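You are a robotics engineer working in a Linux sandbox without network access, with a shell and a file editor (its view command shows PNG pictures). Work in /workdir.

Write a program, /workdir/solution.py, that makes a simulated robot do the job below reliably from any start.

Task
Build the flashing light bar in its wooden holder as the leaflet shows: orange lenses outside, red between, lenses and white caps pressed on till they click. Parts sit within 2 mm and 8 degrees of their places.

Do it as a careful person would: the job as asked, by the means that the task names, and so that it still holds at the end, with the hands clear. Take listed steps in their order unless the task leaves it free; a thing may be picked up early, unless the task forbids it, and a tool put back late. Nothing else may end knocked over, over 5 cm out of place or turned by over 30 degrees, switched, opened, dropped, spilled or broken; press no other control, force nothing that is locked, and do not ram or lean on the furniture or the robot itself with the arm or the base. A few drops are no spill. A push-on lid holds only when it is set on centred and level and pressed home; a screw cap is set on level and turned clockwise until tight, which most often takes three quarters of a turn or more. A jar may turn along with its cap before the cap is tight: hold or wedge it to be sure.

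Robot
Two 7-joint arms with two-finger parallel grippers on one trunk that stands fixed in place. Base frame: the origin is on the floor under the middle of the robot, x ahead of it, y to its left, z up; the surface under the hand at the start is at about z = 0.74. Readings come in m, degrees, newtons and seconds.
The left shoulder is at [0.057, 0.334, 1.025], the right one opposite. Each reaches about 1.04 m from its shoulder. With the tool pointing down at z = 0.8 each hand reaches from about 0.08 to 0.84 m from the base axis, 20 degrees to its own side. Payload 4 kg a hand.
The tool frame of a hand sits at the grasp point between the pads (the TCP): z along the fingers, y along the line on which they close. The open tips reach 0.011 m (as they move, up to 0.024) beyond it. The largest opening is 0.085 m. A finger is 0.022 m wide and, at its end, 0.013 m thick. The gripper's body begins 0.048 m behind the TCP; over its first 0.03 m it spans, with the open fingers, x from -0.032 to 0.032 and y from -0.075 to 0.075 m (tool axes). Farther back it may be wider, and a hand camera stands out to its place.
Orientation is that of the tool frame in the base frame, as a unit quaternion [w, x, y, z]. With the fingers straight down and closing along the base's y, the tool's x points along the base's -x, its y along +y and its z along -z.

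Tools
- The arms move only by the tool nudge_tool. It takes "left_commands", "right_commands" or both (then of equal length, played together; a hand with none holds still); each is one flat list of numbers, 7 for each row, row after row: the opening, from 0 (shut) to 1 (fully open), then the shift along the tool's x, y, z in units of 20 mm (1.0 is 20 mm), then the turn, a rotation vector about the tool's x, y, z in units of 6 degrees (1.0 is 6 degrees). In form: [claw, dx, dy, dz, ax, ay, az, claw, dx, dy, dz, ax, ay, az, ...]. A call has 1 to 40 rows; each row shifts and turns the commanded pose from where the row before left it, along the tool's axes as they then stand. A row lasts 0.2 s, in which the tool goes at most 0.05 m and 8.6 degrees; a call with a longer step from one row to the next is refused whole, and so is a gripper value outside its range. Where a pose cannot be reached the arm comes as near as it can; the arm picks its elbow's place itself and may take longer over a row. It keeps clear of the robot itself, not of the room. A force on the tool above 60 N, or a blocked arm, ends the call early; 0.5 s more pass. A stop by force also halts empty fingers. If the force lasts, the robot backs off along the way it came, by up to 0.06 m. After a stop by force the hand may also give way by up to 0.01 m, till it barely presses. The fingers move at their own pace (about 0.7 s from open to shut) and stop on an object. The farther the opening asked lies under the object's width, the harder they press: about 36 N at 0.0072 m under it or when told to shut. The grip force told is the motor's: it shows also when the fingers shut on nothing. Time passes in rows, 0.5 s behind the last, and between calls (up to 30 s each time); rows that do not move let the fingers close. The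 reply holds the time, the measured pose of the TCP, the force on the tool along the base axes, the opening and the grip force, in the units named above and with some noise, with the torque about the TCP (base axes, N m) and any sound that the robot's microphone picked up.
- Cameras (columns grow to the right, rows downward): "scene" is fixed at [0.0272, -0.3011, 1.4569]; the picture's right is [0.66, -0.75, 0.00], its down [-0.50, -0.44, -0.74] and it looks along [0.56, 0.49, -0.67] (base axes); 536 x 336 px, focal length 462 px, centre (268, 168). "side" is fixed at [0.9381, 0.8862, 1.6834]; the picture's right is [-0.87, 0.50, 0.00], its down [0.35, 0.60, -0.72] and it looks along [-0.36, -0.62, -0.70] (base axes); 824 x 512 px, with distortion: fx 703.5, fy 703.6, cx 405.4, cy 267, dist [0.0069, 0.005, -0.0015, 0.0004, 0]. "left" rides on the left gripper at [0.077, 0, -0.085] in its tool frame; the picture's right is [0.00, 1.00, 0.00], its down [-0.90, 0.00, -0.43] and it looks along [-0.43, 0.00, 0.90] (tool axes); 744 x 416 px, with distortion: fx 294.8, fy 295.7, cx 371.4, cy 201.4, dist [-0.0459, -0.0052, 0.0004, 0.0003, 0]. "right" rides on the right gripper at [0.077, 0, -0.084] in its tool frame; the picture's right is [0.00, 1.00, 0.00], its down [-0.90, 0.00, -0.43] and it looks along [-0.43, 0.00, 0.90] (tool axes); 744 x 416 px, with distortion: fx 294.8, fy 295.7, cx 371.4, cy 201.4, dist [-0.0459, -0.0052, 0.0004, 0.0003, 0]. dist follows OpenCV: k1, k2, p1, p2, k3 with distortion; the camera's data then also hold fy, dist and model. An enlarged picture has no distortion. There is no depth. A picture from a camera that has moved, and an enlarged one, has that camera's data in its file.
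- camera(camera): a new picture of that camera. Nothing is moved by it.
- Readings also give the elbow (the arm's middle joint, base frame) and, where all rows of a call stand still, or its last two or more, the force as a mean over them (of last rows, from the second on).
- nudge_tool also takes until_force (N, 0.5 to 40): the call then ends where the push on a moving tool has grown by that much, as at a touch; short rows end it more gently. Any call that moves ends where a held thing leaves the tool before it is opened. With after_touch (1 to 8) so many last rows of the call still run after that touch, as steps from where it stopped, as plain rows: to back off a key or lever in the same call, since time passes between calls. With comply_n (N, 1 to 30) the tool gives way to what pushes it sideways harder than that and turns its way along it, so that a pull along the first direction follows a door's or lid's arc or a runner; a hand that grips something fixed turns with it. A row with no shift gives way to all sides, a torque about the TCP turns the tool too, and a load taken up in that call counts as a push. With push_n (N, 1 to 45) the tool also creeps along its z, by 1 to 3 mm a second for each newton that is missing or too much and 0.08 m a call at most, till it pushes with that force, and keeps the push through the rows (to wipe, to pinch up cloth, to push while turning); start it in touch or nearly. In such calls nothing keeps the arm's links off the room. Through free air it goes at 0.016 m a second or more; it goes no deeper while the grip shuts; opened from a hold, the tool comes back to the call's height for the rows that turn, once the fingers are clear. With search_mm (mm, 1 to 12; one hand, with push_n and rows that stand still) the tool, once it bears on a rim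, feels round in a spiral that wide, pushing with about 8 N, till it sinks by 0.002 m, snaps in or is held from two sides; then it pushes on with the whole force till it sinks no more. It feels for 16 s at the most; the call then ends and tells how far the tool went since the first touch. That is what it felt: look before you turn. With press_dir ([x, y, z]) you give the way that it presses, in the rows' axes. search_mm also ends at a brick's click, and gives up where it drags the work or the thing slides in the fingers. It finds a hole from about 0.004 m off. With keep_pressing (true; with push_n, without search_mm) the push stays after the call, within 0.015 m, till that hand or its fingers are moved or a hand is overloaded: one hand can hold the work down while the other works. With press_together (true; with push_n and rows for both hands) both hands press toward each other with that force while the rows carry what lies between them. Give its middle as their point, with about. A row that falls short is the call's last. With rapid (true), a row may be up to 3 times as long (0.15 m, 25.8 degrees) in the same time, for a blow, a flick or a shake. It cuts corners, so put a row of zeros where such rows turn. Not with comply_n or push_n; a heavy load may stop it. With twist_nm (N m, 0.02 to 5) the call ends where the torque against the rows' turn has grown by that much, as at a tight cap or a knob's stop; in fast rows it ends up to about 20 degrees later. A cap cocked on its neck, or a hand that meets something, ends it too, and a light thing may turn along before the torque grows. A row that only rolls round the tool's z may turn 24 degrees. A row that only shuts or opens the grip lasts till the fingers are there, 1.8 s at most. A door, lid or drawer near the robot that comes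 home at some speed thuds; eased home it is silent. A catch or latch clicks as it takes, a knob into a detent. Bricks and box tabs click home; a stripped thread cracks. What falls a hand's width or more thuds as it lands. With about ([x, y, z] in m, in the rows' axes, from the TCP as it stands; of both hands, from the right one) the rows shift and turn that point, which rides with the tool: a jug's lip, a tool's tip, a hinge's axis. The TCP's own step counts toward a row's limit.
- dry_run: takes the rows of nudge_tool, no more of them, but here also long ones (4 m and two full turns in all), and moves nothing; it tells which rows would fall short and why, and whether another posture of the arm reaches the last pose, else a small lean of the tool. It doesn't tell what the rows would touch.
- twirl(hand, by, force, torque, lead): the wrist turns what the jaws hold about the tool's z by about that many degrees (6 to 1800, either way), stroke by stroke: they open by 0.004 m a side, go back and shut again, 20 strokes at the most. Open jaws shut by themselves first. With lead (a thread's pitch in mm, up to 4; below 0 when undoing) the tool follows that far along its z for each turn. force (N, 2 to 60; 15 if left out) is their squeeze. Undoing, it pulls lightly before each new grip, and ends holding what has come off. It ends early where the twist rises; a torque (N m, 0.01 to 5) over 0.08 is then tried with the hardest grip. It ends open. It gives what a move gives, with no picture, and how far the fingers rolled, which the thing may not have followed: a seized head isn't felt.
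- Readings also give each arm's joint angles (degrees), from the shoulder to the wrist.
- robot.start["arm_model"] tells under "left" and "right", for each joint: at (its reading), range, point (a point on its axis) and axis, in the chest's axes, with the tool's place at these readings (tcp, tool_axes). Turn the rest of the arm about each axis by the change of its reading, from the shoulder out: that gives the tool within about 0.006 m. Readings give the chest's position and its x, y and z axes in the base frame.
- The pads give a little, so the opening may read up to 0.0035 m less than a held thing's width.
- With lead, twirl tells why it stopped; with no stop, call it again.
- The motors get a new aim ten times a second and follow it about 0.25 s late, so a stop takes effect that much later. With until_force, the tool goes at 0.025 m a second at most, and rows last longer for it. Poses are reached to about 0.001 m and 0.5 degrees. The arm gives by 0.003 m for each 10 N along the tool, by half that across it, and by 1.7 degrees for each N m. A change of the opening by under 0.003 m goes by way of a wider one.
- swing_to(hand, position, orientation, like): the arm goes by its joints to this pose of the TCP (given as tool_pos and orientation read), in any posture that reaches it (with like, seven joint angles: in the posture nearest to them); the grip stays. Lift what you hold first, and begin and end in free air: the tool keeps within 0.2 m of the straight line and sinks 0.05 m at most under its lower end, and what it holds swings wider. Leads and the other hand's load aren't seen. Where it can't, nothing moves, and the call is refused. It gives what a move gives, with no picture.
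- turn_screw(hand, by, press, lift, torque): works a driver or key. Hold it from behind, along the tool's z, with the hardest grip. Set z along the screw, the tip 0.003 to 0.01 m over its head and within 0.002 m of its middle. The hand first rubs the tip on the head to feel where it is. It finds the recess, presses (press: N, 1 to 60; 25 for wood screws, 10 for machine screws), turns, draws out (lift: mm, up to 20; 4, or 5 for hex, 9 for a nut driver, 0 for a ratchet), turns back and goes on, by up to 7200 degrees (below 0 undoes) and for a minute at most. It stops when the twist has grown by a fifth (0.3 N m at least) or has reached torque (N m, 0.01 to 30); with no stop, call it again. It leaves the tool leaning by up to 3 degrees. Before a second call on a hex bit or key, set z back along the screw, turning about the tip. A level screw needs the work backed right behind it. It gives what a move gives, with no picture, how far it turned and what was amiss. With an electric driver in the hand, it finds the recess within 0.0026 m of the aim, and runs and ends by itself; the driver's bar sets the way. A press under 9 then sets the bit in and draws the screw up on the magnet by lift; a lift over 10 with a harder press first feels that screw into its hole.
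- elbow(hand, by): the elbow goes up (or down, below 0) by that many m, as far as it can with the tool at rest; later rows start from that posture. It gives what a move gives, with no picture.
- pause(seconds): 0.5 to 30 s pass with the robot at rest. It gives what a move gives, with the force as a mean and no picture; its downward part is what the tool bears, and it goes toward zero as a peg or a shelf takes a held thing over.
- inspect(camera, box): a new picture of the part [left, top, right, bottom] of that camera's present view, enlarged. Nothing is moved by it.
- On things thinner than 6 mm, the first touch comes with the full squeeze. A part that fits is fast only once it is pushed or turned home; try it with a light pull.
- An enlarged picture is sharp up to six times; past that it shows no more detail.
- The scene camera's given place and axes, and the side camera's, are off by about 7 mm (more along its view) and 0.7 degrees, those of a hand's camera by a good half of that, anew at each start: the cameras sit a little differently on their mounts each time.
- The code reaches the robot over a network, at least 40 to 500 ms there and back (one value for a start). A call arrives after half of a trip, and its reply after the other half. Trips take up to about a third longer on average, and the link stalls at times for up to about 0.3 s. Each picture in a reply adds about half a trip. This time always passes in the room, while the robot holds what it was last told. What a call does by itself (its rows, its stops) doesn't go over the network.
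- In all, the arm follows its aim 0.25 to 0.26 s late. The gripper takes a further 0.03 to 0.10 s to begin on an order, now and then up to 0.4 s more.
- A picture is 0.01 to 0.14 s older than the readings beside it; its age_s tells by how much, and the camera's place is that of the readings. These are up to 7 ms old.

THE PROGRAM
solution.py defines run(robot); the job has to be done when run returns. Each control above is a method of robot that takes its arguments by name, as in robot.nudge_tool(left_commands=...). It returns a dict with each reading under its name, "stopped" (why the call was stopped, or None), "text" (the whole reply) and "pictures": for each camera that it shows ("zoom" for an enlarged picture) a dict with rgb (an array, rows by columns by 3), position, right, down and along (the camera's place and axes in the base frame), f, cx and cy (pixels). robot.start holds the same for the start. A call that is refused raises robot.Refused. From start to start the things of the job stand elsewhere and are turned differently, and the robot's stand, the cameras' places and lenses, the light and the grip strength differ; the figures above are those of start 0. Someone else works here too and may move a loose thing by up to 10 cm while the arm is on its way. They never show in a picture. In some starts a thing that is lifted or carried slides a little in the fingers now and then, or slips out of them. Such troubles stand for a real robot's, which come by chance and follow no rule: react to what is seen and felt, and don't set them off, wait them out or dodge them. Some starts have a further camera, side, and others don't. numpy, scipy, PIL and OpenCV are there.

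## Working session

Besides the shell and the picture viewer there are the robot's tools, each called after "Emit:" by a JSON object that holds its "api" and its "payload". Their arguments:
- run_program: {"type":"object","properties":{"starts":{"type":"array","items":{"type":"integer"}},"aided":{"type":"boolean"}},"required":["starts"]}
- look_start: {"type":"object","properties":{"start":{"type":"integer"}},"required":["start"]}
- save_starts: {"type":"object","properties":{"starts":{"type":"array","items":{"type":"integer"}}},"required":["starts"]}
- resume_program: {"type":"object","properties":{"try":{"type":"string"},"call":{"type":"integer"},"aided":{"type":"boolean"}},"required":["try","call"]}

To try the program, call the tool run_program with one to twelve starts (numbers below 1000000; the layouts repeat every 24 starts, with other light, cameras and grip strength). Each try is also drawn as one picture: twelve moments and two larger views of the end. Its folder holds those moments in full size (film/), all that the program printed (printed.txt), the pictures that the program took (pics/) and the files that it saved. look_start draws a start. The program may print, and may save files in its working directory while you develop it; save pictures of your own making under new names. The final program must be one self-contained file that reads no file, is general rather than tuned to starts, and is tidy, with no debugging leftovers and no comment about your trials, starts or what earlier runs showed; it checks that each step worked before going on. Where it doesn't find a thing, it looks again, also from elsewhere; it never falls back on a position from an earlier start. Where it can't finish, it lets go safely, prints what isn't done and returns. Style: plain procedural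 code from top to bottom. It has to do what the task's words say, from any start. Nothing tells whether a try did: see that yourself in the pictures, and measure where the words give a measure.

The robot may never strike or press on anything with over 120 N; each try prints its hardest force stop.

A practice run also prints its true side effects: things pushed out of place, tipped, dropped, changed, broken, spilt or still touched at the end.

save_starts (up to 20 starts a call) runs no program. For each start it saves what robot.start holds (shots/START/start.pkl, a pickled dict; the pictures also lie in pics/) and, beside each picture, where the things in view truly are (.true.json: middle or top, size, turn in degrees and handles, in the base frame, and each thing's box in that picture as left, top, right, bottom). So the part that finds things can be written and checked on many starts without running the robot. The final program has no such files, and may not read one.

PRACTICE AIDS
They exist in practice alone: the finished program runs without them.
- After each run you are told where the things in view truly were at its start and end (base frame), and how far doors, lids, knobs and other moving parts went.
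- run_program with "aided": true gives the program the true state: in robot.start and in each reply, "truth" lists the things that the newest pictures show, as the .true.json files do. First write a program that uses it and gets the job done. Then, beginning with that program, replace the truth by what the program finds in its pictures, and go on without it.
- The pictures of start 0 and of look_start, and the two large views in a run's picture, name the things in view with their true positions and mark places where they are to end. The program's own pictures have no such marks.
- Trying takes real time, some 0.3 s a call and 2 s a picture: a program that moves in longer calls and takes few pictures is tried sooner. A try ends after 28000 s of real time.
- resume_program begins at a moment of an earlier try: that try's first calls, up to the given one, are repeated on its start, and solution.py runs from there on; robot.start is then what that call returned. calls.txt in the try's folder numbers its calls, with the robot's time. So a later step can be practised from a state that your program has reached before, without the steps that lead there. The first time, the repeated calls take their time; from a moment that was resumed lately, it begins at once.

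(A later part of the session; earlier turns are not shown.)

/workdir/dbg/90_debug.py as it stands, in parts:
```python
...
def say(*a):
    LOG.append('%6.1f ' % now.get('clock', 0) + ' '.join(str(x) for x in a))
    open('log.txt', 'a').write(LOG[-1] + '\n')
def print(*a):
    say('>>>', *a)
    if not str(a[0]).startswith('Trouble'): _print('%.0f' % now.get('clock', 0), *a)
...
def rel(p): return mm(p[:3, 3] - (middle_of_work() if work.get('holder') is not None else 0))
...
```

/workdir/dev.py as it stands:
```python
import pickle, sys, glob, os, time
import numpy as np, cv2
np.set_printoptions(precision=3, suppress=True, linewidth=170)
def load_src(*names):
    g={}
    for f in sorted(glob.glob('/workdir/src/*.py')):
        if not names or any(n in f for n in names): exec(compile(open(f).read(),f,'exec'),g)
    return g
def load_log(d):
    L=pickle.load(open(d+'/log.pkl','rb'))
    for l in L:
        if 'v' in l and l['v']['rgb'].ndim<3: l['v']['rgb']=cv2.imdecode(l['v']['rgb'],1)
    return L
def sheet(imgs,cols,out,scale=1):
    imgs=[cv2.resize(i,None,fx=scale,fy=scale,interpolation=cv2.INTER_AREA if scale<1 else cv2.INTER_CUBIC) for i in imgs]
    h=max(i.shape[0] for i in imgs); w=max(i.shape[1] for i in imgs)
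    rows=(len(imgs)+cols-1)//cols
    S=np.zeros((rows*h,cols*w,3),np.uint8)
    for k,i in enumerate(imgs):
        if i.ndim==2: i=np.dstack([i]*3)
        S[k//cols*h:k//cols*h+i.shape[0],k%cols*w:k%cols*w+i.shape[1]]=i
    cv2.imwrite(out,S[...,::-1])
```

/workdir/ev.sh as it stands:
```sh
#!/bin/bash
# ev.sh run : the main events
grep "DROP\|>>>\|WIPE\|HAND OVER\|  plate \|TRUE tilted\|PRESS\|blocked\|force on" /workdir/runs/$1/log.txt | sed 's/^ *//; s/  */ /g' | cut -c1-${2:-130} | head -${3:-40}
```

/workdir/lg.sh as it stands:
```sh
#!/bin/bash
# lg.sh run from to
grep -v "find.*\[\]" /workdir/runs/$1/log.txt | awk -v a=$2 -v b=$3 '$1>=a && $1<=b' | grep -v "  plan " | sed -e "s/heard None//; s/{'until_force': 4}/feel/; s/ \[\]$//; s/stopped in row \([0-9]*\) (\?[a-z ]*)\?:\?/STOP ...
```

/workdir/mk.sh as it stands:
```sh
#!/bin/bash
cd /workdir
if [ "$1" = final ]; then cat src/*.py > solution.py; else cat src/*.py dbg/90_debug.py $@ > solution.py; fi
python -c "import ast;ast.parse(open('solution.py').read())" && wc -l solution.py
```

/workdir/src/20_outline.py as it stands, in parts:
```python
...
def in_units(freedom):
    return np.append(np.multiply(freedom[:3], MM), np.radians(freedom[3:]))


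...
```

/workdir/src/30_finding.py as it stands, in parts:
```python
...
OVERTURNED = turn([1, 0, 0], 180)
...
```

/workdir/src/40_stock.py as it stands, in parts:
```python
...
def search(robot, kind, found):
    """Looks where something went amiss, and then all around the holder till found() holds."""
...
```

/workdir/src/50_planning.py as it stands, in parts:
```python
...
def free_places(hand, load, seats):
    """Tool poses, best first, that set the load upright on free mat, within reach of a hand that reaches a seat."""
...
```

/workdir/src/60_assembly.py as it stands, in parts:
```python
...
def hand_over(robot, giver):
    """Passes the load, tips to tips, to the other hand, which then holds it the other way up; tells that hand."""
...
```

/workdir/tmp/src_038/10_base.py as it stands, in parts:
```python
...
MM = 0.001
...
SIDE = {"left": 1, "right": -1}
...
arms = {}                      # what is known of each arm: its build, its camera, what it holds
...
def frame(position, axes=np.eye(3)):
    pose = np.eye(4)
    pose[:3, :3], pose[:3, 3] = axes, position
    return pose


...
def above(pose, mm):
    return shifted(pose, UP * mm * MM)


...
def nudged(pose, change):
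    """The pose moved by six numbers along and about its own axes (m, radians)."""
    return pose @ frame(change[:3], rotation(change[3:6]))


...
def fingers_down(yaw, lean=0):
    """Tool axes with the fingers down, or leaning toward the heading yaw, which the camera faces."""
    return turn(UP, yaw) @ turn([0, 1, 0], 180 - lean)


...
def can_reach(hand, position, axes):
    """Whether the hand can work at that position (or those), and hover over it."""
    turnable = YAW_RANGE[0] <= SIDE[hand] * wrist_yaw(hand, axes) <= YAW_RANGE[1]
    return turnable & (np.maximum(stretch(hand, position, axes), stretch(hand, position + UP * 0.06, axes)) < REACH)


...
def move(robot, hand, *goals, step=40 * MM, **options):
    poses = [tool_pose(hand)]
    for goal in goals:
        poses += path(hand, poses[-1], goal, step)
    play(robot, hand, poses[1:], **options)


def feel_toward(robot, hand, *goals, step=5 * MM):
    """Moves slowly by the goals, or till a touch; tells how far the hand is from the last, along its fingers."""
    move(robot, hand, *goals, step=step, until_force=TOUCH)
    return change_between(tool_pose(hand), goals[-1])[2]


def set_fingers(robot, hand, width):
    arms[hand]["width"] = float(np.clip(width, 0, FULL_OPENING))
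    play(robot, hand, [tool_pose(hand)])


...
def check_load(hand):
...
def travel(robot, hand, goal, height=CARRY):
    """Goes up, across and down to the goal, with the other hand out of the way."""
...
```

```bash
cd /workdir && cat src/30_finding.py; grep -l "HAND OVER" runs/*/log.txt | tr '\n' ' '
```

```text
# ---------------------------------------------------------------- the things and how they are found

POCKETS = (-72, -24, 24, 72)   # along the bar, in mm like all measures of the things
POSTS = (-104, 104)
ROUND = ("cap", "lens")
HOLDER = block(255.2, 80.4, 1.2, 6.9)
PLATE = block(225.2, 52.2, 9.2, 12.8)
SHAPES = {
    "rest": block(230, 40, 0, 3),
    "flasher": block(34, 21, 0, 6),
    "cover": block(225.2, 52, 0.4, 14.9),
    "cap": lathe((15, 0), (15, 11), (9, 14.1)),
    "lens": lathe((30, 0), (38.5, 4), (38.5, 14.5), (32.4, 16.5), (8, 20)),
}
OUTLINES = {kind: [shape] for kind, shape in SHAPES.items()}
OUTLINES["cover"] = [block(225.2, 51.6, 15.6, 15.6), block(225.2, 52, 0.4, 15.6)]   # its sides may mirror the mat
LOOKS = {                      # the tone that it has most of, at least how much, and the grid of the search in mm
    "cover": (black, -3.1, 4), "cap": (white, 2.75, 1), "lens": (warm, 0.45, 2), "rest": (white, 2.85, 4),
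}
OVERTURNED = turn([1, 0, 0], 180)
ROUND_ATTITUDES = [np.eye(3), OVERTURNED] + [turn(heading(way), 90) for way in range(0, 360, 45)]
FALLEN_ATTITUDES = {
    "cap": ROUND_ATTITUDES, "lens": ROUND_ATTITUDES, "cover": [turn([1, 0, 0], tilt) for tilt in (0, 16, -16)],
}
COIN_CELL = lathe((19, 0), (19, 2))
BOARD = np.vstack([block(34, 16, 3.6, 4.8), block(29, 21, 3.6, 4.8)])
CHIP = np.array([-3.55, -1.15, 5.5]) * MM
BOARD_MARKS = (                # middle, size, turn, height over the board, darkness
    *((-14.53, 2.6 - 2.1 * i, 1.4, 1.4, 0, 0, 0.7) for i in range(4)),
    *((11.62, 2.65 - 2.1 * i, 1.4, 1.4, 0, 0, 0.7) for i in range(4)),
    *((-9.37 + 1.9 * i, 3.57, 1.4, 1.4, 0, 0, 0.7) for i in range(4)),
    *((1.82 + 1.9 * i, 3.43, 1.4, 1.4, 0, 0, 0.7) for i in range(2)),
    *((3.3 + 1.9 * i, -7.88, 1.4, 1.4, 0, 0, 0.7) for i in range(3)),
    *((x, y, 1.5, 1.5, 0, 0, 0.35) for x, y in ((-13.45, -5.95), (3, 8), (10.5, -1), (1.4, -7.7), (9.4, -7.8))),
    *((x, y, 0.7, 0.7, 0, 0, 0.6) for x, y in ((0, 2), (2, 2), (6, 2), (0, -2), (-8, -4), (14, -4))),
    *((15.15, y, 1.9, 3.8, 0, 0, 0.25) for y in (4.2, -0.6, -5.35)),
    *((15.15, y, 1.2, 2.9, 0, 0.5, -0.25) for y in (4.2, -0.6, -5.35)),
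    (-11.5, -1.35, 1.2, 2.6, 0, 0.2, 0.6), (3.4, 0.6, 1.2, 2.6, 0, 0.2, 0.6), (5.65, -4.35, 1.3, 2.7, 0, 0.3, 0.45),
    (10.2, 7.35, 2.4, 1.5, 30, 0.5, 1.1), (7.55, 5.2, 2.4, 1.5, 30, 0.5, 1.1), (-8.55, -7.25, 3.2, 1.7, 30, 0.5, 1.1),
    (-3.55, -1.15, 4.5, 7.4, 0, 0.3, 0.35), (-3.55, -1.15, 5.6, 4.2, 0, 0.7, 1.0),
)
BOARD_ATTITUDES = np.array([turn(heading(way), tilt) @ turn(UP, yaw) for yaw in range(0, 360, 12)
                            for tilt, ways in ((0, 1), (22, 6), (44, 10)) for way in np.arange(ways) * 360 / ways])


def lowest(kind, pose):
    return apply(pose, SHAPES[kind])[:, 2].min()


def centre(kind, pose):
    return apply(pose, UP * SHAPES[kind][:, 2].max() / 2)


def best_first(fits):
    return sorted(fits, key=lambda fit: -fit[1])


def on_grid(view, image, xs, ys, z):
    """The image as seen from above on a level plane; rows run along x."""
    points = np.stack(np.broadcast_arrays(xs[:, None], ys[None, :], z), axis=-1)
    return sample(image, project(view, points))


def disc(radius):
    return cv2.getStructuringElement(cv2.MORPH_ELLIPSE, (2 * radius + 1,) * 2)


def matches(view, tone, layers, middle, half, pixel, yaws=(0,), least=0.5):
    """Poses, best first, at which the picture seen from above looks like the layers' footprints."""
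    outer = layers[0][0]
    rim = int(min(outer[:, 1].max() * 0.7, 12 * MM) / pixel)
    radius = int(np.linalg.norm(outer[:, :2], axis=1).max() / pixel) + rim + 1
    xs, ys = (middle[i] + pixel * np.arange(-int(half[i] / pixel) - radius, half[i] / pixel + radius) for i in (0, 1))
    image = on_grid(view, cv2.GaussianBlur(channel(view, tone), (0, 0), 1.0), xs, ys, middle[2] + outer[:, 2].mean())
    known, image = np.float32(np.isfinite(image)), np.nan_to_num(image)
    scores = []
    for yaw in yaws:
        pattern = np.zeros((2 * radius + 1,) * 2, np.float32)
        for corners, value in layers:
            flat = np.round((corners @ turn(UP, yaw).T)[:, 1::-1] / pixel + radius).astype(np.int32)
            cv2.fillConvexPoly(pattern, cv2.convexHull(flat), value)
        weight = cv2.dilate(np.float32(pattern > 0), disc(rim + 1))
        weight /= weight.sum()
        share = np.maximum(cv2.filter2D(known, -1, weight), 0.1)
        i, ii, p, pp, ip = (cv2.filter2D(a, -1, weight * b) / share for a, b in (
            (image, 1), (image ** 2, 1), (known, pattern), (known, pattern ** 2), (image, pattern)))
        scores.append((ip - i * p) / np.sqrt((abs(ii - i * i) + 0.002) * (abs(pp - p * p) + 0.002)) * share ** 0.4)
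    best = np.max(scores, axis=0)
    peaks = np.argwhere((best > least) & (best == cv2.dilate(best, disc(rim + 1))))
    peaks = [(i, j) for i, j in peaks if radius <= i < len(xs) - radius and radius <= j < len(ys) - radius]
    return [frame([xs[i], ys[j], middle[2]], turn(UP, yaws[np.argmax([score[i, j] for score in scores])]))
            for i, j in sorted(peaks, key=lambda peak: -best[peak])[:60]]


def band_pass(image, blur):
    return np.tanh((cv2.GaussianBlur(image, (0, 0), blur) - cv2.GaussianBlur(image, (0, 0), 2.5 * blur)) / 0.15)


@functools.cache
def board_print(blur):
    """Points on a flasher's face, and the detail that a picture with that blur (mm) shows there."""
    x, y = np.meshgrid(np.arange(-17, 17, 0.1), np.arange(-10, 10, 0.1))
    darkness, z = np.zeros_like(x), np.zeros_like(x)
    for cx, cy, length, width, angle, height, strength in BOARD_MARKS:
        local = ((x - cx) + 1j * (y - cy)) * np.exp(-1j * np.radians(angle))
        outside = np.maximum(abs(local.real) - length / 2, abs(local.imag) - width / 2)
        darkness[outside < 0] = strength
        z[outside < 0.6 + height] = height
        if length == 1.4:
            darkness[outside < -0.3] = -0.2
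    step = (slice(None, None, round(10 * blur)),) * 2
    x, y, z, detail = x[step], y[step], z[step], band_pass(darkness, 10 * blur)[step]
    keep = (abs(x) < 16.4 - blur) & (abs(y) < 9.3 - blur) & (abs(x) + abs(y) < 22.5 - blur)
    keep &= ~((y > 5.2 - blur) & (x < 1.6))                      # the metal parts there glare
    if blur < 0.4:                                               # only the flat print is exact
        keep &= (z == 0) & (abs(detail) > 0.15)
    detail = detail[keep] - detail[keep].mean()
    return np.stack([x, y, z + 4.8], axis=-1)[keep] * MM, detail / np.linalg.norm(detail)


def pixels_per_mm(view, pose):
    return view["f"] * MM / distance(view["pose"], pose)


def print_misses(view, pose, blur):
    """A function that tells, for poses near this one, how the picture differs from the board's print."""
    points, detail = board_print(blur)
    key = max(round(blur * pixels_per_mm(view, pose) * 2) / 2, 0.5)
    if key not in view:
        view[key] = band_pass(-np.log(view["rgb"].astype(np.float32).mean(-1) + 10), key)

    def misses(poses):
        world = points @ np.swapaxes(poses[..., :3, :3], -1, -2) + poses[..., None, :3, 3]
        seen = np.nan_to_num(sample(view[key], project(view, world)))
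        seen -= seen.mean(axis=-1, keepdims=True)
        return seen / (np.linalg.norm(seen, axis=-1, keepdims=True) + 1e-6) - detail
    return misses


def fit_print(view, pose, freedom, blurs):
    """Moves a flasher's pose till its print fits; gives the pose and the correlation."""
    units, change = in_units(freedom), np.zeros(6)
    for blur in blurs:
        misses = print_misses(view, pose, blur)
        change = solve(lambda x: misses(nudged(pose, x * units)) * 20, change)
    fitted = nudged(pose, change * units)
    return fitted, 1 - (print_misses(view, pose, max(blurs[-1], 0.5))(fitted) ** 2).sum() / 2


def flasher_at(view, chip):
    """The best pose for a flasher whose chip may show at this point, and how well it fits."""
    poses = np.tile(np.eye(4), (len(BOARD_ATTITUDES), 1, 1))
    poses[:, :3, :3], poses[:, :3, 3] = BOARD_ATTITUDES, chip - BOARD_ATTITUDES @ CHIP
    scores = 1 - (print_misses(view, poses[0], 1.0)(poses) ** 2).sum(axis=1) / 2
    best = [i for i in np.argsort(-scores)[:5] if scores[i] > 0.53]
    rough = [fit_print(view, poses[i], (4, 4, 8, 25, 25, 15), (1.0,)) for i in best]
    fine = [fit_print(view, pose, (3, 3, 8, 15, 15, 8), (0.5, 0.25)) for pose, score in rough if score > 0.65]
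    return max(fine, key=lambda fit: fit[1], default=(poses[0], 0))


def face_up(view, kind, pose):
    """Whether the upper face of a round part is its top: a lens's has rings, a cap's has no hole."""
    z = SHAPES[kind][:, 2].max() / MM * (pose[2, 2] > 0)
    rings = np.array([lathe((diameter, z - diameter / 10 * (pose[2, 2] > 0))) for diameter in np.arange(0, 24, 0.5)])
    shades = sample(np.log(view["rgb"].mean(-1) + 10), project(view, apply(pose, rings)))
    if kind == "cap":
        return np.median(shades[:8]) > np.median(shades[20]) - 0.3
    return np.median(np.std(gaussian_filter1d(shades, 1, axis=0) - gaussian_filter1d(shades, 6, axis=0), axis=0)) > 0.02


def fit_lying(view, kind, place, outline, attitude, loose):
    """Fits the outline of a thing that has this attitude at a place of the table, or loosely so anywhere above it."""
    tone, least, pixel = LOOKS[kind]
    body, span = SHAPES[kind] @ attitude.T, 2 + 2 * pixel
    inner = frame(-(body.max(0) + body.min(0)) / 2, attitude)
    pose = shifted(place, UP * np.ptp(body[:, 2]) / 2)
    sight = view["pose"][:3, 3] - pose[:3, 3]
    pose = shifted(pose, sight / sight[2] * 12 * MM * loose)
    freedom = (10, 10, 12, 20, 20, 20) if loose else (span, span, 0.3, 0.2, 0.2, 4 + 16 * (attitude[2, 2] < 0.5))
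    pose, score = fit_outline([view], pose, apply(inner, outline), tone, freedom, span)
    inside = project(view, apply(pose, apply(inner, OUTLINES[kind][0]) * 0.8))
    toned = sample(channel(view, tone), inside) > least
    if kind == "cover":                                          # the grey back plate has the same outline
        toned &= sample(view["rgb"].max(-1).astype(np.float32), inside) < 112
    return pose @ inner, score * (toned.mean() >= 0.5 and -6 * MM < lowest(kind, pose @ inner) - place[2, 3] < 42 * MM)


def thing_at(view, kind, place, fallen):
    """The best pose for a thing that may show at this place, and how well it fits."""
    fits, ways, attitudes = [(place, 0)], [False], FALLEN_ATTITUDES[kind] if fallen else [np.eye(3)]
    if fallen and gap_to(obstacles(kinds=["cover"]), place[:3, 3]) < SHAPES[kind][:, 0].max() + 12 * MM:
        ways.append(True)
    for loose, attitude, outline in itertools.product(ways, attitudes, OUTLINES[kind]):
        pose, score = fit_lying(view, kind, place, outline, attitude, loose)
        if kind not in ROUND or abs(pose[2, 2]) < 0.7 or face_up(view, kind, pose) == (pose[2, 2] > 0):
            fits.append((pose, score - 0.08 * loose - 0.04 * (abs(pose[2, 2]) < 0.7 or outline is not OUTLINES[kind][0])))
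        if fits[-1][1] > 0.92:
            break
    return max(fits, key=lambda fit: fit[1])


def shows_back(view, pose, may_mirror):
    """Whether a colourless coin cell shows between two pale ends: dark, or plain where it mirrors something bright."""
    def tones(tone, points):
        return sample(channel(view, tone), project(view, apply(pose, points)))
    ends = np.min([np.median(tones(white, block(3, 8, 3.6, 3.6, x))) for x in (-13.5, 13.5)])
    face = lathe(*((diameter, 0) for diameter in (4, 8, 11, 14, 16)))
    plain = np.ptp(np.quantile(tones(dark, face), (0.5, 0.88))) < 0.14
    darker = np.median(tones(white, COIN_CELL * 0.75)) < ends - 0.2
    return ends > 2.8 and np.median(tones(colourful, face)) < 0.15 and (darker or plain and may_mirror)


def flasher_backs(view, middle, half):
    """Poses and scores of flashers that lie face down: grey on the mat, or pale with a dark cell on and by the holder."""
    known = obstacles(kinds=["cover"])
    for tone, height, least in ((grey, 0, 0.7), (white, 0, 0.52), (white, 18, 0.52)):
        on_mat = tone is grey
        layers = [(BOARD, 1), (COIN_CELL, int(on_mat))]
        outline = np.vstack([BOARD, COIN_CELL]) if on_mat else BOARD
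        for place in matches(view, tone, layers, middle + UP * height * MM, half, MM, range(0, 180, 6), least * 0.7):
            if on_mat or gap_to(known, place[:3, 3]) < 20 * MM:
                rough = above(place @ frame([0, 0, 0], OVERTURNED), 6)
                pose, score = fit_outline([view], rough, outline, tone, (4, 4, 0.1, 0, 0, 8), 4)
                if score > least and shows_back(view, pose, on_mat):
                    yield pose, score * 0.66


def find(view, kind, middle, half, fallen=False):
    """Poses and scores of the things of that kind that stand in the view about a point, or have fallen there."""
    if kind == "flasher":
        chips = matches(view, dark, [(lathe((6, CHIP[2] / MM)), 1)], middle, half, 0.7 * MM)
        fits = [fit for fit in (flasher_at(view, chip[:3, 3] + UP * CHIP[2]) for chip in chips) if fit[1] > 0.66]
        return best_first(fits + (list(flasher_backs(view, middle, half)) if fallen else []))
    tone, least, pixel = LOOKS[kind]
    corners, fits = OUTLINES[kind][0], []
    yaws, likeness = [0] if kind in ROUND else range(-180, 0, 3), 0.35 if fallen and kind == "cover" else 0.5
    layers = [(corners, 1)] + [(lathe((31, 0)) + [x * MM, 0, 0], 0) for x in POCKETS if kind == "cover"]
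    top = 0.8 * (corners * [1, 1, 0] + corners.max(0) * UP)
    for place in matches(view, tone, layers, middle, half, pixel * MM, yaws, likeness):
        inside = sample(channel(view, tone), project(view, apply(place, top)))
        if (inside > least).mean() >= 0.4 and all(distance(place, other) > 12 * MM for other, _ in fits):
            fit = thing_at(view, kind, place, fallen)
            if fit[1] > (0.58 if fallen and kind != "cap" else 0.7):
                fits.append(fit)
    return best_first(fits)


def name_of(view, kind, pose):
    if kind != "lens":
        return kind
    pixels = project(view, centre(kind, pose) + lathe((8, 4), (16, 4)))
    red, green, blue = (sample(view["rgb"][..., i].astype(np.float32), pixels) for i in range(3))
    return "orange lens" if np.nanmedian(green - blue) > 0.24 * np.nanmedian(red - blue) else "red lens"


def holder_in(view, middle, half):
    """The holder's rough pose, with its x axis toward the right of one who reads the leaflet, or None."""
    found = matches(view, warm, [(HOLDER, 1), (PLATE, 0.35)], middle, half, 6 * MM, range(-180, 0, 6), 0.6)
    return found[0] if found else None


def calibrate(views, holder, source, height_freedom):
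    """Finds how the camera sits on the hand and where the holder is, from views of the holder."""
    units = np.append(in_units((5, 5, 5, 0.5, 0.5, 0.5)), in_units((10, 10, height_freedom, 0, 0, 3)))
    change = np.zeros(12)

    def misses(x):
        fix, pose = nudged(np.eye(4), (x * units)[:6]), nudged(holder, (x * units)[6:])
        return np.concatenate([edge_misses(view[source] @ fix, pose, edges) for view, edges in seen])
    for reach in (16, 10, 6, 3, 2, 2):
        fix, pose = (change * units)[:6], nudged(holder, (change * units)[6:])
        for view in views:
            view["pose"] = nudged(view[source], fix)
        seen = [(view, find_edges(view, pose, corners, tone, reach * MM))
                for view in views for corners, tone in ((HOLDER, warm), (PLATE, cool))[:1 + (reach < 5)]]
        change = solve(lambda x: misses(x) * 5 / reach, change)
    score = (abs(misses(change)) < 0.6).sum() / max(sum(edges[2] for view, edges in seen), 400)
    return (change * units)[:6], nudged(holder, (change * units)[6:]), score
runs/024_start48/log.txt runs/024_start54/log.txt runs/027_start75/log.txt runs/027_start78/log.txt runs/027_start81/log.txt runs/028_start83/log.txt runs/036_start41/log.txt runs/039_start42/log.txt runs/039_start43/log.txt runs/039_start45/log.txt 
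```

```bash
cd /workdir && for r in 024_start48 024_start54 027_start75 027_start78 027_start81 028_start83 036_start41; do echo == $r; grep -A14 "HAND OVER" runs/$r/log.txt | grep "HAND OVER\|>>>\|carry\|TAKE" | cut -c1-120; grep verdict runs/$r/log.txt; done; cat src/20_outline.py | head -60
```

```text
== 024_start48
 148.8 HAND OVER
 171.6   carry 85 to [-78.0 -46.0 24.2] yaw 180 lean 0
 244.7 HAND OVER
 266.4   carry 85 to [106.0 -158.0 23.2] yaw -180 lean 0
 324.0 HAND OVER
 343.6   carry 85 to [-78.0 -54.0 30.1] yaw 180 lean 0
 443.3 HAND OVER
 460.7   carry 85 to [-128.3 -152.8 35.2] yaw 15 lean 38
 528.1 HAND OVER
 547.4   carry 85 to [-78.0 -54.0 30.1] yaw 180 lean 0
 568.3 TAKE orange lens left
 743.3 >>> verdict [('flasher', -72), ('orange lens', -72), ('cap', -104)]
== 024_start54
 162.0 HAND OVER
 184.1   carry 85 to [-126.0 -174.0 23.2] yaw -180 lean 0
 220.8 HAND OVER
 240.2   carry 85 to [18.0 186.0 23.2] yaw 180 lean 0
 305.1 HAND OVER
 327.4   carry 85 to [66.0 154.0 30.1] yaw 195 lean 0
 371.6 HAND OVER
 391.4   carry 85 to [-134.0 -86.0 30.1] yaw -180 lean 0
 410.5 TAKE orange lens right
 551.6 >>> verdict [('flasher', -72), ('orange lens', -72), ('cap', -104)]
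== 027_start75
 581.0 HAND OVER
 600.2   carry 85 to [-126.0 -54.0 30.1] yaw 180 lean 0
 747.8 >>> verdict GOOD
== 027_start78
1736.7 HAND OVER
1755.2   carry 85 to [-46.0 186.0 30.1] yaw 180 lean 0
1766.9 >>> Trouble: the red lens slipped out of the fingers
1833.3 >>> verdict GOOD
== 027_start81
 404.2 HAND OVER
 423.4   carry 85 to [-62.0 -182.0 23.2] yaw -180 lean 0
 913.2 >>> verdict GOOD
== 028_start83
 467.6 HAND OVER
 487.3   carry 85 to [-94.0 -198.0 23.2] yaw -180 lean 0
 509.6 TAKE flasher right
1443.4 >>> verdict [('cover', 0), ('cap', -104), ('cap', 104), ('orange lens', -72), ('red lens', -24), ('red lens', 24), ('orange lens', 72)]
== 036_start41
 738.4 HAND OVER
 759.2   carry 85 to [-134.0 -54.0 30.1] yaw 180 lean 0
 884.4 >>> verdict GOOD


# ---------------------------------------------------------------- outlines in pictures

def warm(rgb):
    return (rgb[..., 0] - rgb[..., 2]) / (rgb[..., 0] + rgb[..., 2] + 16)


def cool(rgb):
    return -warm(rgb)


def colourful(rgb):
    return np.ptp(rgb, axis=-1) / (rgb.max(-1) + rgb.min(-1) + 16)


def grey(rgb):
    return -colourful(rgb)


def dark(rgb):
    return -0.6 * np.log(rgb.max(-1) + 24)


def black(rgb):
    """Dark and without colour; shadows on the mat, however deep, don't count."""
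    return dark(np.maximum(rgb, 110)) - colourful(rgb)


def white(rgb):
    return -dark(rgb) - 1.5 * colourful(rgb)


def block(length, width, low, high, x=0, y=0):
    """Corners of a box, from its measures in mm."""
    return np.array([[x + i * length / 2, y + j * width / 2, z] for i in (-1, 1) for j in (-1, 1)
                     for z in (low, high)]) * MM


def lathe(*rings):
    """Corners of a round thing, from (diameter, height) pairs in mm."""
    return np.array([heading(angle) * diameter / 2 + UP * z for diameter, z in rings
                     for angle in range(0, 360, 10)]) * MM


def finger_corners(width, side):
    """Corners of one finger in the tool's frame, from its tip up to its knuckle."""
    levels = ((0, 11, 0, 13), (18, 11, 0, 15), (36, 12, 0, 22), (56, 18, -4, 36))
    return np.array([[x * half * MM, side * (width / 2 + y * MM), tip_reach(width) - back * MM]
                     for back, half, *faces in levels for x in (-1, 1) for y in faces])


def hidden(view):
    """The part of a hand camera's picture that the fingers cover."""
    if "hidden" not in view:
        view["hidden"] = np.zeros(view["rgb"].shape[:2], np.float32)
        for side in (-1, 1) if "tool" in view else ():
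            corners = finger_corners(view["opening"], side)
            hull = cv2.convexHull(project(view, apply(view["tool"], corners)).astype(np.int32))
            cv2.fillConvexPoly(view["hidden"], hull, 1)
```

```bash
cd /workdir && cat > dbg/x9.py <<'EOF'

# flashers left face down, on the mat and on the holder
rng = np.random.default_rng(int(time.time() * 1000) % 100000)
DONE = []
_fit9 = fit_in
def fit_in(robot, hand, seat, goal):
    if len(DONE) >= 2 or len(DONE) > sum(1 for p in parts if p.get('seat')) / 2: return _fit9(robot, hand, seat, goal)
    DONE.append(1)
    load = arms[hand]['load']
    load['grip'] = load['grip'] @ frame([0, 0, 6 * MM], OVERTURNED)
    hand = hand_over(robot, hand); load = arms[hand]['load']
    if len(DONE) == 1:
        pose = list(itertools.islice(free_places(hand, load, []), 0, 3000, 100)); pose = pose[rng.integers(len(pose))]
    else:
        pose = above(nudged(goal, in_units((rng.uniform(-8, 8), rng.uniform(-12, 12), 0, 0, 0, 0))), 30)
        pose = frame(pose[:3, 3], fingers_down(SIDE[hand] * rng.uniform(30, 200)))
        if not can_reach(hand, pose[:3, 3], pose): pose = frame(pose[:3, 3], fingers_down(SIDE[hand] * 180, -15))
    travel(robot, hand, above(pose, 15)); feel_toward(robot, hand, pose)
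    w = arms[hand]['width']; set_fingers(robot, hand, .035); move(robot, hand, above(pose, 40)); set_fingers(robot, hand, w)
    say('DROP face down', rel(pose)); check_load(hand)
_survey9 = survey
SURVEYS = []
def survey(*a, **k):
    SURVEYS.append(1)
    if len(SURVEYS) > 45: raise RuntimeError('too many surveys')
    return _survey9(*a, **k)
STEPS = STEPS[:1]
TRIES = 30
EOF
./mk.sh dbg/x9.py
```

```text
1700 solution.py
```

Emit:
{"api": "run_program", "payload": {"starts": [42,43,45], "aided": true}}

```text
start 42: the program ran to its end; ended at 539 s after 213 calls; force stops 0; side effects: none; picture: runs/040_start42/film.png
truly, at the start (base frame, m): flasher unit middle [0.705, 0.2, 0.743], turned 134.0 degrees; flasher unit middle [0.438, 0.103, 0.743], turned -161.0 degrees; flasher unit middle [0.498, 0.123, 0.747], turned -86.0 degrees; flasher unit middle [0.712, 0.11, 0.743], turned -103.0 degrees; black front cover middle [0.709, -0.051, 0.748], turned -89.0 degrees; white post cap middle [0.574, 0.235, 0.747], turned -69.0 degrees; white post cap middle [0.775, 0.083, 0.747], turned -110.0 degrees; orange lens middle [0.487, -0.125, 0.75], turned 27.0 degrees; red lens middle [0.509, -0.052, 0.75], turned -113.0 degrees; red lens middle [0.584, -0.163, 0.75], turned -112.0 degrees; orange lens middle [0.507, -0.209, 0.75], turned -132.0 degrees; red signal lamp middle [0.49, 0.36, 0.752], turned -89.0 degrees; teal round cell middle [0.55, 0.345, 0.751], turned -90.0 degrees; green signal lamp middle [0.49, 0.41, 0.752], turned -85.0 degrees; teal round cell middle [0.6, 0.345, 0.751], turned -90.0 degrees; blue relay middle [0.497, 0.462, 0.758], turned -95.0 degrees
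truly, at the end (base frame, m): flasher unit middle [0.625, 0.077, 0.757], turned -90.0 degrees; flasher unit middle [0.625, -0.067, 0.757], turned -90.0 degrees; flasher unit middle [0.624, 0.029, 0.757], turned -90.0 degrees; flasher unit middle [0.625, -0.019, 0.757], turned -90.0 degrees; black front cover middle [0.775, -0.067, 0.748], turned -94.0 degrees; white post cap middle [0.574, 0.235, 0.747], turned -69.0 degrees; white post cap middle [0.775, 0.083, 0.747], turned -110.0 degrees; orange lens middle [0.487, -0.125, 0.75], turned 27.0 degrees; red lens middle [0.509, -0.052, 0.75], turned -113.0 degrees; red lens middle [0.584, -0.163, 0.75], turned -112.0 degrees; orange lens middle [0.507, -0.209, 0.75], turned -132.0 degrees; grey back plate middle [0.624, 0.005, 0.763], turned -90.0 degrees; yellow t-shirt middle [0.579, -0.425, 0.778]; spacer sleeve middle [0.68, 0.308, 0.756], turned -90.0 degrees; teal round cell middle [0.6, 0.345, 0.751], turned -90.0 degrees; black thumb nut middle [0.755, 0.302, 0.747], turned -90.0 degrees
535 The light bar is built.
539 verdict GOOD

start 43: the program ran to its end; ended at 570 s after 199 calls; force stops 0; side effects: none; picture: runs/040_start43/film.png
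truly, at the start (base frame, m): flasher unit middle [0.615, 0.037, 0.743], turned -91.0 degrees; flasher unit middle [0.636, 0.161, 0.743], turned -145.0 degrees; flasher unit middle [0.53, -0.056, 0.743], turned -82.0 degrees; flasher unit middle [0.749, -0.145, 0.743], turned 70.0 degrees; black front cover middle [0.83, -0.068, 0.748], turned -102.0 degrees; white post cap middle [0.757, 0.031, 0.747], turned -105.0 degrees; white post cap middle [0.691, 0.143, 0.747], turned -69.0 degrees; orange lens middle [0.588, -0.19, 0.75], turned -79.0 degrees; red lens middle [0.564, -0.118, 0.75], turned 66.0 degrees; red lens middle [0.691, -0.274, 0.75], turned 6.0 degrees; orange lens middle [0.597, -0.282, 0.75], turned -84.0 degrees; red signal lamp middle [0.54, 0.26, 0.752], turned -89.0 degrees; teal round cell middle [0.6, 0.245, 0.751], turned -90.0 degrees; green signal lamp middle [0.54, 0.31, 0.752], turned -85.0 degrees; teal round cell middle [0.65, 0.245, 0.751], turned -90.0 degrees; blue relay middle [0.547, 0.362, 0.758], turned -95.0 degrees
truly, at the end (base frame, m): flasher unit middle [0.674, -0.119, 0.757], turned -90.0 degrees; flasher unit middle [0.674, -0.167, 0.757], turned -90.0 degrees; flasher unit middle [0.674, -0.071, 0.757], turned -90.0 degrees; flasher unit middle [0.674, -0.022, 0.757], turned -90.0 degrees; black front cover middle [0.83, -0.068, 0.748], turned -102.0 degrees; white post cap middle [0.757, 0.031, 0.747], turned -105.0 degrees; white post cap middle [0.691, 0.143, 0.747], turned -69.0 degrees; orange lens middle [0.588, -0.19, 0.75], turned -79.0 degrees; red lens middle [0.564, -0.118, 0.75], turned 66.0 degrees; red lens middle [0.691, -0.274, 0.75], turned 6.0 degrees; orange lens middle [0.597, -0.282,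 0.75], turned -84.0 degrees; grey back plate middle [0.674, -0.095, 0.763], turned -90.0 degrees; blue relay middle [0.547, 0.362, 0.758], turned -95.0 degrees; yellow fuse carrier middle [0.547, 0.41, 0.752], turned -86.0 degrees; brown probe block middle [0.547, 0.455, 0.752], turned -92.0 degrees; green signal lamp middle [0.54, 0.31, 0.752], turned -85.0 degrees
565 The light bar is built.
569 verdict GOOD

start 45: the program ran to its end; ended at 1134 s after 284 calls; force stops 0; side effects: none; picture: runs/040_start45/film.png
truly, at the start (base frame, m): flasher unit middle [0.43, 0.229, 0.743], turned 180.0 degrees; flasher unit middle [0.631, 0.172, 0.743], turned 61.0 degrees; flasher unit middle [0.545, -0.193, 0.743], turned -18.0 degrees; flasher unit middle [0.423, -0.257, 0.743], turned -51.0 degrees; black front cover middle [0.7, -0.031, 0.748], turned -97.0 degrees; white post cap middle [0.515, 0.152, 0.747], turned -97.0 degrees; white post cap middle [0.603, 0.129, 0.747], turned -69.0 degrees; orange lens middle [0.48, -0.177, 0.75], turned -100.0 degrees; red lens middle [0.434, -0.086, 0.75], turned -159.0 degrees; red lens middle [0.569, -0.258, 0.75], turned 12.0 degrees; orange lens middle [0.484, -0.257, 0.75], turned -71.0 degrees; spacer sleeve middle [0.63, 0.258, 0.756], turned -90.0 degrees; teal round cell middle [0.5, 0.295, 0.751], turned -90.0 degrees; teal round cell middle [0.55, 0.295, 0.751], turned -90.0 degrees; red signal lamp middle [0.44, 0.31, 0.752], turned -89.0 degrees; spacer sleeve middle [0.63, 0.305, 0.756], turned -90.0 degrees
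truly, at the end (base frame, m): flasher unit middle [0.575, -0.117, 0.757], turned -90.0 degrees; flasher unit middle [0.575, 0.027, 0.757], turned -90.0 degrees; flasher unit middle [0.625, -0.218, 0.743], turned -18.0 degrees; flasher unit middle [0.576, -0.069, 0.761], turned 104.0 degrees; black front cover middle [0.7, -0.031, 0.748], turned -97.0 degrees; white post cap middle [0.515, 0.152, 0.747], turned -97.0 degrees; white post cap middle [0.603, 0.129, 0.747], turned -69.0 degrees; orange lens middle [0.48, -0.177, 0.75], turned -100.0 degrees; red lens middle [0.434, -0.086, 0.75], turned -159.0 degrees; red lens middle [0.569, -0.258, 0.75], turned 12.0 degrees; orange lens middle [0.484, -0.257, 0.75], turned -71.0 degrees; teal round cell middle [0.5, 0.295, 0.751], turned -90.0 degrees; teal round cell middle [0.55, 0.295, 0.751], turned -90.0 degrees; red signal lamp middle [0.44, 0.31, 0.752], turned -89.0 degrees; green signal lamp middle [0.44, 0.36, 0.752], turned -85.0 degrees; spacer sleeve middle [0.63, 0.258, 0.756], turned -90.0 degrees
1133 Traceback (most recent call last):
  File "solution.py", line 1665, in run
    _run(robot)
    ~~~~^^^^^^^
  File "solution.py", line 1579, in run
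    built = build(robot, steps)
  File "solution.py", line 1558, in build
    elif tries_left > 2 and not advance(robot, empty):
                                ~~~~~~~^^^^^^^^^^^^^^
  File "solution.py", line 1521, in advance
    wanted = next_parts(robot, seats)
  File "solution.py", line 1428, in next_parts
    search(robot, seats[0]["name"].split()[-1], lambda: len(trusted()) >= len(seats))
    ~~~~~~^^^^^^^^^^^^^^^^^^^^^^^^^^^^^^^^^^^^^^^^^^^^^^^^^^^^^^^^^^^^^^^^^^^^^^^^^^^
  File "solution.py", line 943, in search
    view = survey(robot, "left" if spot[1] > 0 else "right", on_table(spot), yaw)
  File "solution.py", line 1697, in survey
    if len(SURVEYS) > 45: raise RuntimeError('too many surveys')
                          ^^^^^^^^^^^^^^^^^^^^^^^^^^^^^^^^^^^^^^
RuntimeError: too many surveys
```

```bash
cd /workdir; ./ev.sh 040_start45 170 45; cat sv.py; grep -n "look #" runs/040_start45/log.txt | awk '{printf "%s:%s:%s ", $2,$4,$5}' | cut -c1-2500
```

```text
127.7 HAND OVER
134.6 TRUE tilted flasher unit [0.499, -0.022, 1.059] -111.0 90
149.8 >>> Trouble: the right hand did not get hold of the flasher
166.1 TRUE tilted flasher unit [0.655, -0.21, 0.772] -45.0 46
168.2 TRUE tilted flasher unit [0.658, -0.211, 0.752] -45.0 46
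184.5 plate True
221.5 >>> Trouble: the flasher sits askew in the fingers
240.1 plate True
331.2 HAND OVER
336.7 TRUE tilted flasher unit [0.499, 0.02, 1.057] -74.0 90
364.6 TRUE tilted flasher unit [0.582, -0.069, 0.78] 97.0 177
366.7 TRUE tilted flasher unit [0.577, -0.067, 0.767] 97.0 177
368.3 TRUE tilted flasher unit [0.576, -0.069, 0.761] 104.0 151
370.6 DROP face down [2.7 -23.0 44.0]
370.6 >>> Trouble: the flasher slipped out of the fingers
381.0 plate True
1133.3 >>> Traceback (most recent call last):
from dev import *
# sv.py run cols scale idx...
L=load_log(sys.argv[1]); ims=[]
for i in sys.argv[4:]:
    for k in ([int(i)] if i.lstrip('-').isdigit() else [k for k,l in enumerate(L) if l['tag']==i]):
        im=L[k]['v']['rgb'].copy(); cv2.putText(im,'%d %s %.0f'%(k,L[k]['tag'],L[k]['clock']),(5,25),0,.8,(255,255,0),2); ims.append(im)
sheet(ims,int(sys.argv[2]),'tmp/a.png',float(sys.argv[3]))
12.8:#0:learn_holder 17.2:#1:learn_holder 22.2:#2:learn_holder 27.1:#3:learn_holder 30.5:#4:learn_holder 38.2:#5:survey 41.5:#6:survey 54.1:#7:learn_holder 58.5:#8:learn_holder 63.5:#9:learn_holder 68.4:#10:learn_holder 72.0:#11:learn_holder 79.2:#12:survey 82.8:#13:survey 117.3:#14:look_again 184.5:#15:view_holder 197.5:#16:look_again 206.1:#17:look_again 221.5:#18:check_grip 240.1:#19:view_holder 248.8:#20:look_again 263.0:#21:check_grip 286.7:#22:look_again 302.5:#23:check_grip 320.6:#24:look_again 381.0:#25:view_holder 384.5:#26:survey 399.8:#27:survey 412.2:#28:survey 431.5:#29:survey 447.3:#30:survey 468.6:#31:survey 486.0:#32:survey 505.6:#33:survey 523.2:#34:survey 541.0:#35:survey 559.1:#36:survey 573.4:#37:survey 597.2:#38:survey 613.4:#39:survey 636.0:#40:survey 657.9:#41:survey 680.6:#42:survey 701.6:#43:survey 719.7:#44:survey 734.2:#45:survey 748.6:#46:survey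 767.8:#47:survey 781.1:#48:survey 798.0:#49:survey 814.4:#50:survey 829.5:#51:survey 844.9:#52:survey 861.8:#53:look_again 887.0:#54:survey 903.2:#55:survey 921.7:#56:survey 937.4:#57:survey 957.8:#58:survey 975.4:#59:survey 996.3:#60:survey look:survey: look:survey: look:survey: look:survey: look:survey: look:survey: look:survey: 
```

```bash
cd /workdir && python sv.py runs/040_start45 2 0.9 25 26 35 44; ./lg.sh 040_start45 140 151 170
```

```text
144.8 R feel miss [2.0 -0.7 -1.4] F [-0.5, -0.1, 0.1] w 50.0/0N 
149.8 >>> Trouble: the right hand did not get hold of the flasher
```

View /workdir/tmp/a.png

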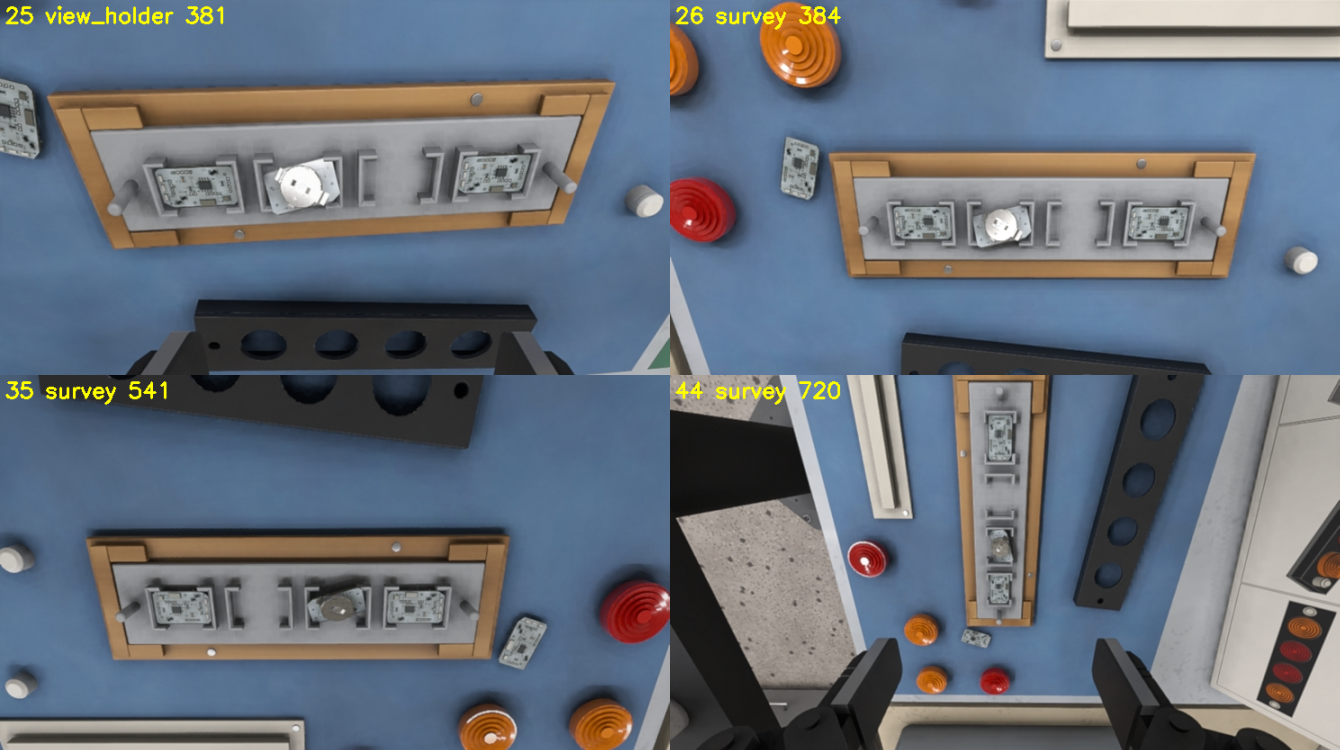

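```bash
cd /workdir && cat > t28.py <<'EOF'
import glob,re,collections
tot=collections.Counter()
for f in sorted(glob.glob('runs/0[23]*/log.txt')):
    if '039_' in f: continue
    L=open(f).read().split('\n')
    for i,l in enumerate(L):
        m=re.search(r'Trouble: the (.*) slipped',l)
        if m:
            forced=any('DROP' in x for x in L[max(i-12,0):i])
            n=0; tilt=[]
            for x in L[max(i-8,0):]:
                pass
            for x in L[i+1:]:
                if 'look #' in x and 'survey' in x: n+=1
                if 'TAKE' in x or 'WIPE' in x or 'verdict' in x: break
            tilt=[x.split('TRUE tilted')[1].strip() for x in L[max(i-8,0):i+25] if 'TRUE tilted' in x][-1:]
            k=m.group(1).split()[-1]; tot[k,forced]+=1
            if n>3 or (tilt and k=='flasher'): print(f[5:17],l[:7],m.group(1),'forced' if forced else 'REAL','surveys',n,tilt)
print(tot)
EOF
python t28.py
```

```text
021_start31/  226.8  flasher REAL surveys 18 ['flasher unit [0.599, 0.166, 0.743] -101.0 180']
021_start33/  360.4  cover REAL surveys 5 []
023_start54/  405.3  orange lens REAL surveys 4 ['orange lens [0.545, -0.138, 0.75] 103.0 180']
027_start73/  510.0  cover forced surveys 27 []
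027_start81/  296.5  flasher forced surveys 5 ['flasher unit [0.727, 0.219, 0.743] -51.0 180']
028_start83/  154.0  flasher forced surveys 2 ['flasher unit [0.628, 0.173, 0.743] -96.0 180']
028_start83/  634.8  cover forced surveys 19 []
029_start97/ 2881.9  flasher REAL surveys 7 []
Counter({('flasher', True): 54, ('flasher', False): 10, ('lens', True): 7, ('cover', True): 7, ('lens', False): 6, ('cap', True): 4, ('cover', False): 3, ('cap', False): 3})
```

```bash
cd /workdir && ./mk.sh final && md5sum solution.py && awk 'length>124' solution.py | wc -l && (python -m pyflakes solution.py 2>/dev/null || true) && python - <<'EOF'
import ast,re
s=open('solution.py').read(); t=ast.parse(s)
for n in t.body:
    names=[n.name] if isinstance(n,(ast.FunctionDef,ast.ClassDef)) else [x.id for x in n.targets if isinstance(x,ast.Name)] if isinstance(n,ast.Assign) else []
    for k in names:
        if len(re.findall(r'\b'+k+r'\b',s))<2: print('unused',k)
EOF
mkdir -p tmp/src_041 && cp src/*.py tmp/src_041/
```

```text
1586 solution.py
6be6af7f3d32e76e169ad46188ff0c71  solution.py
0
```

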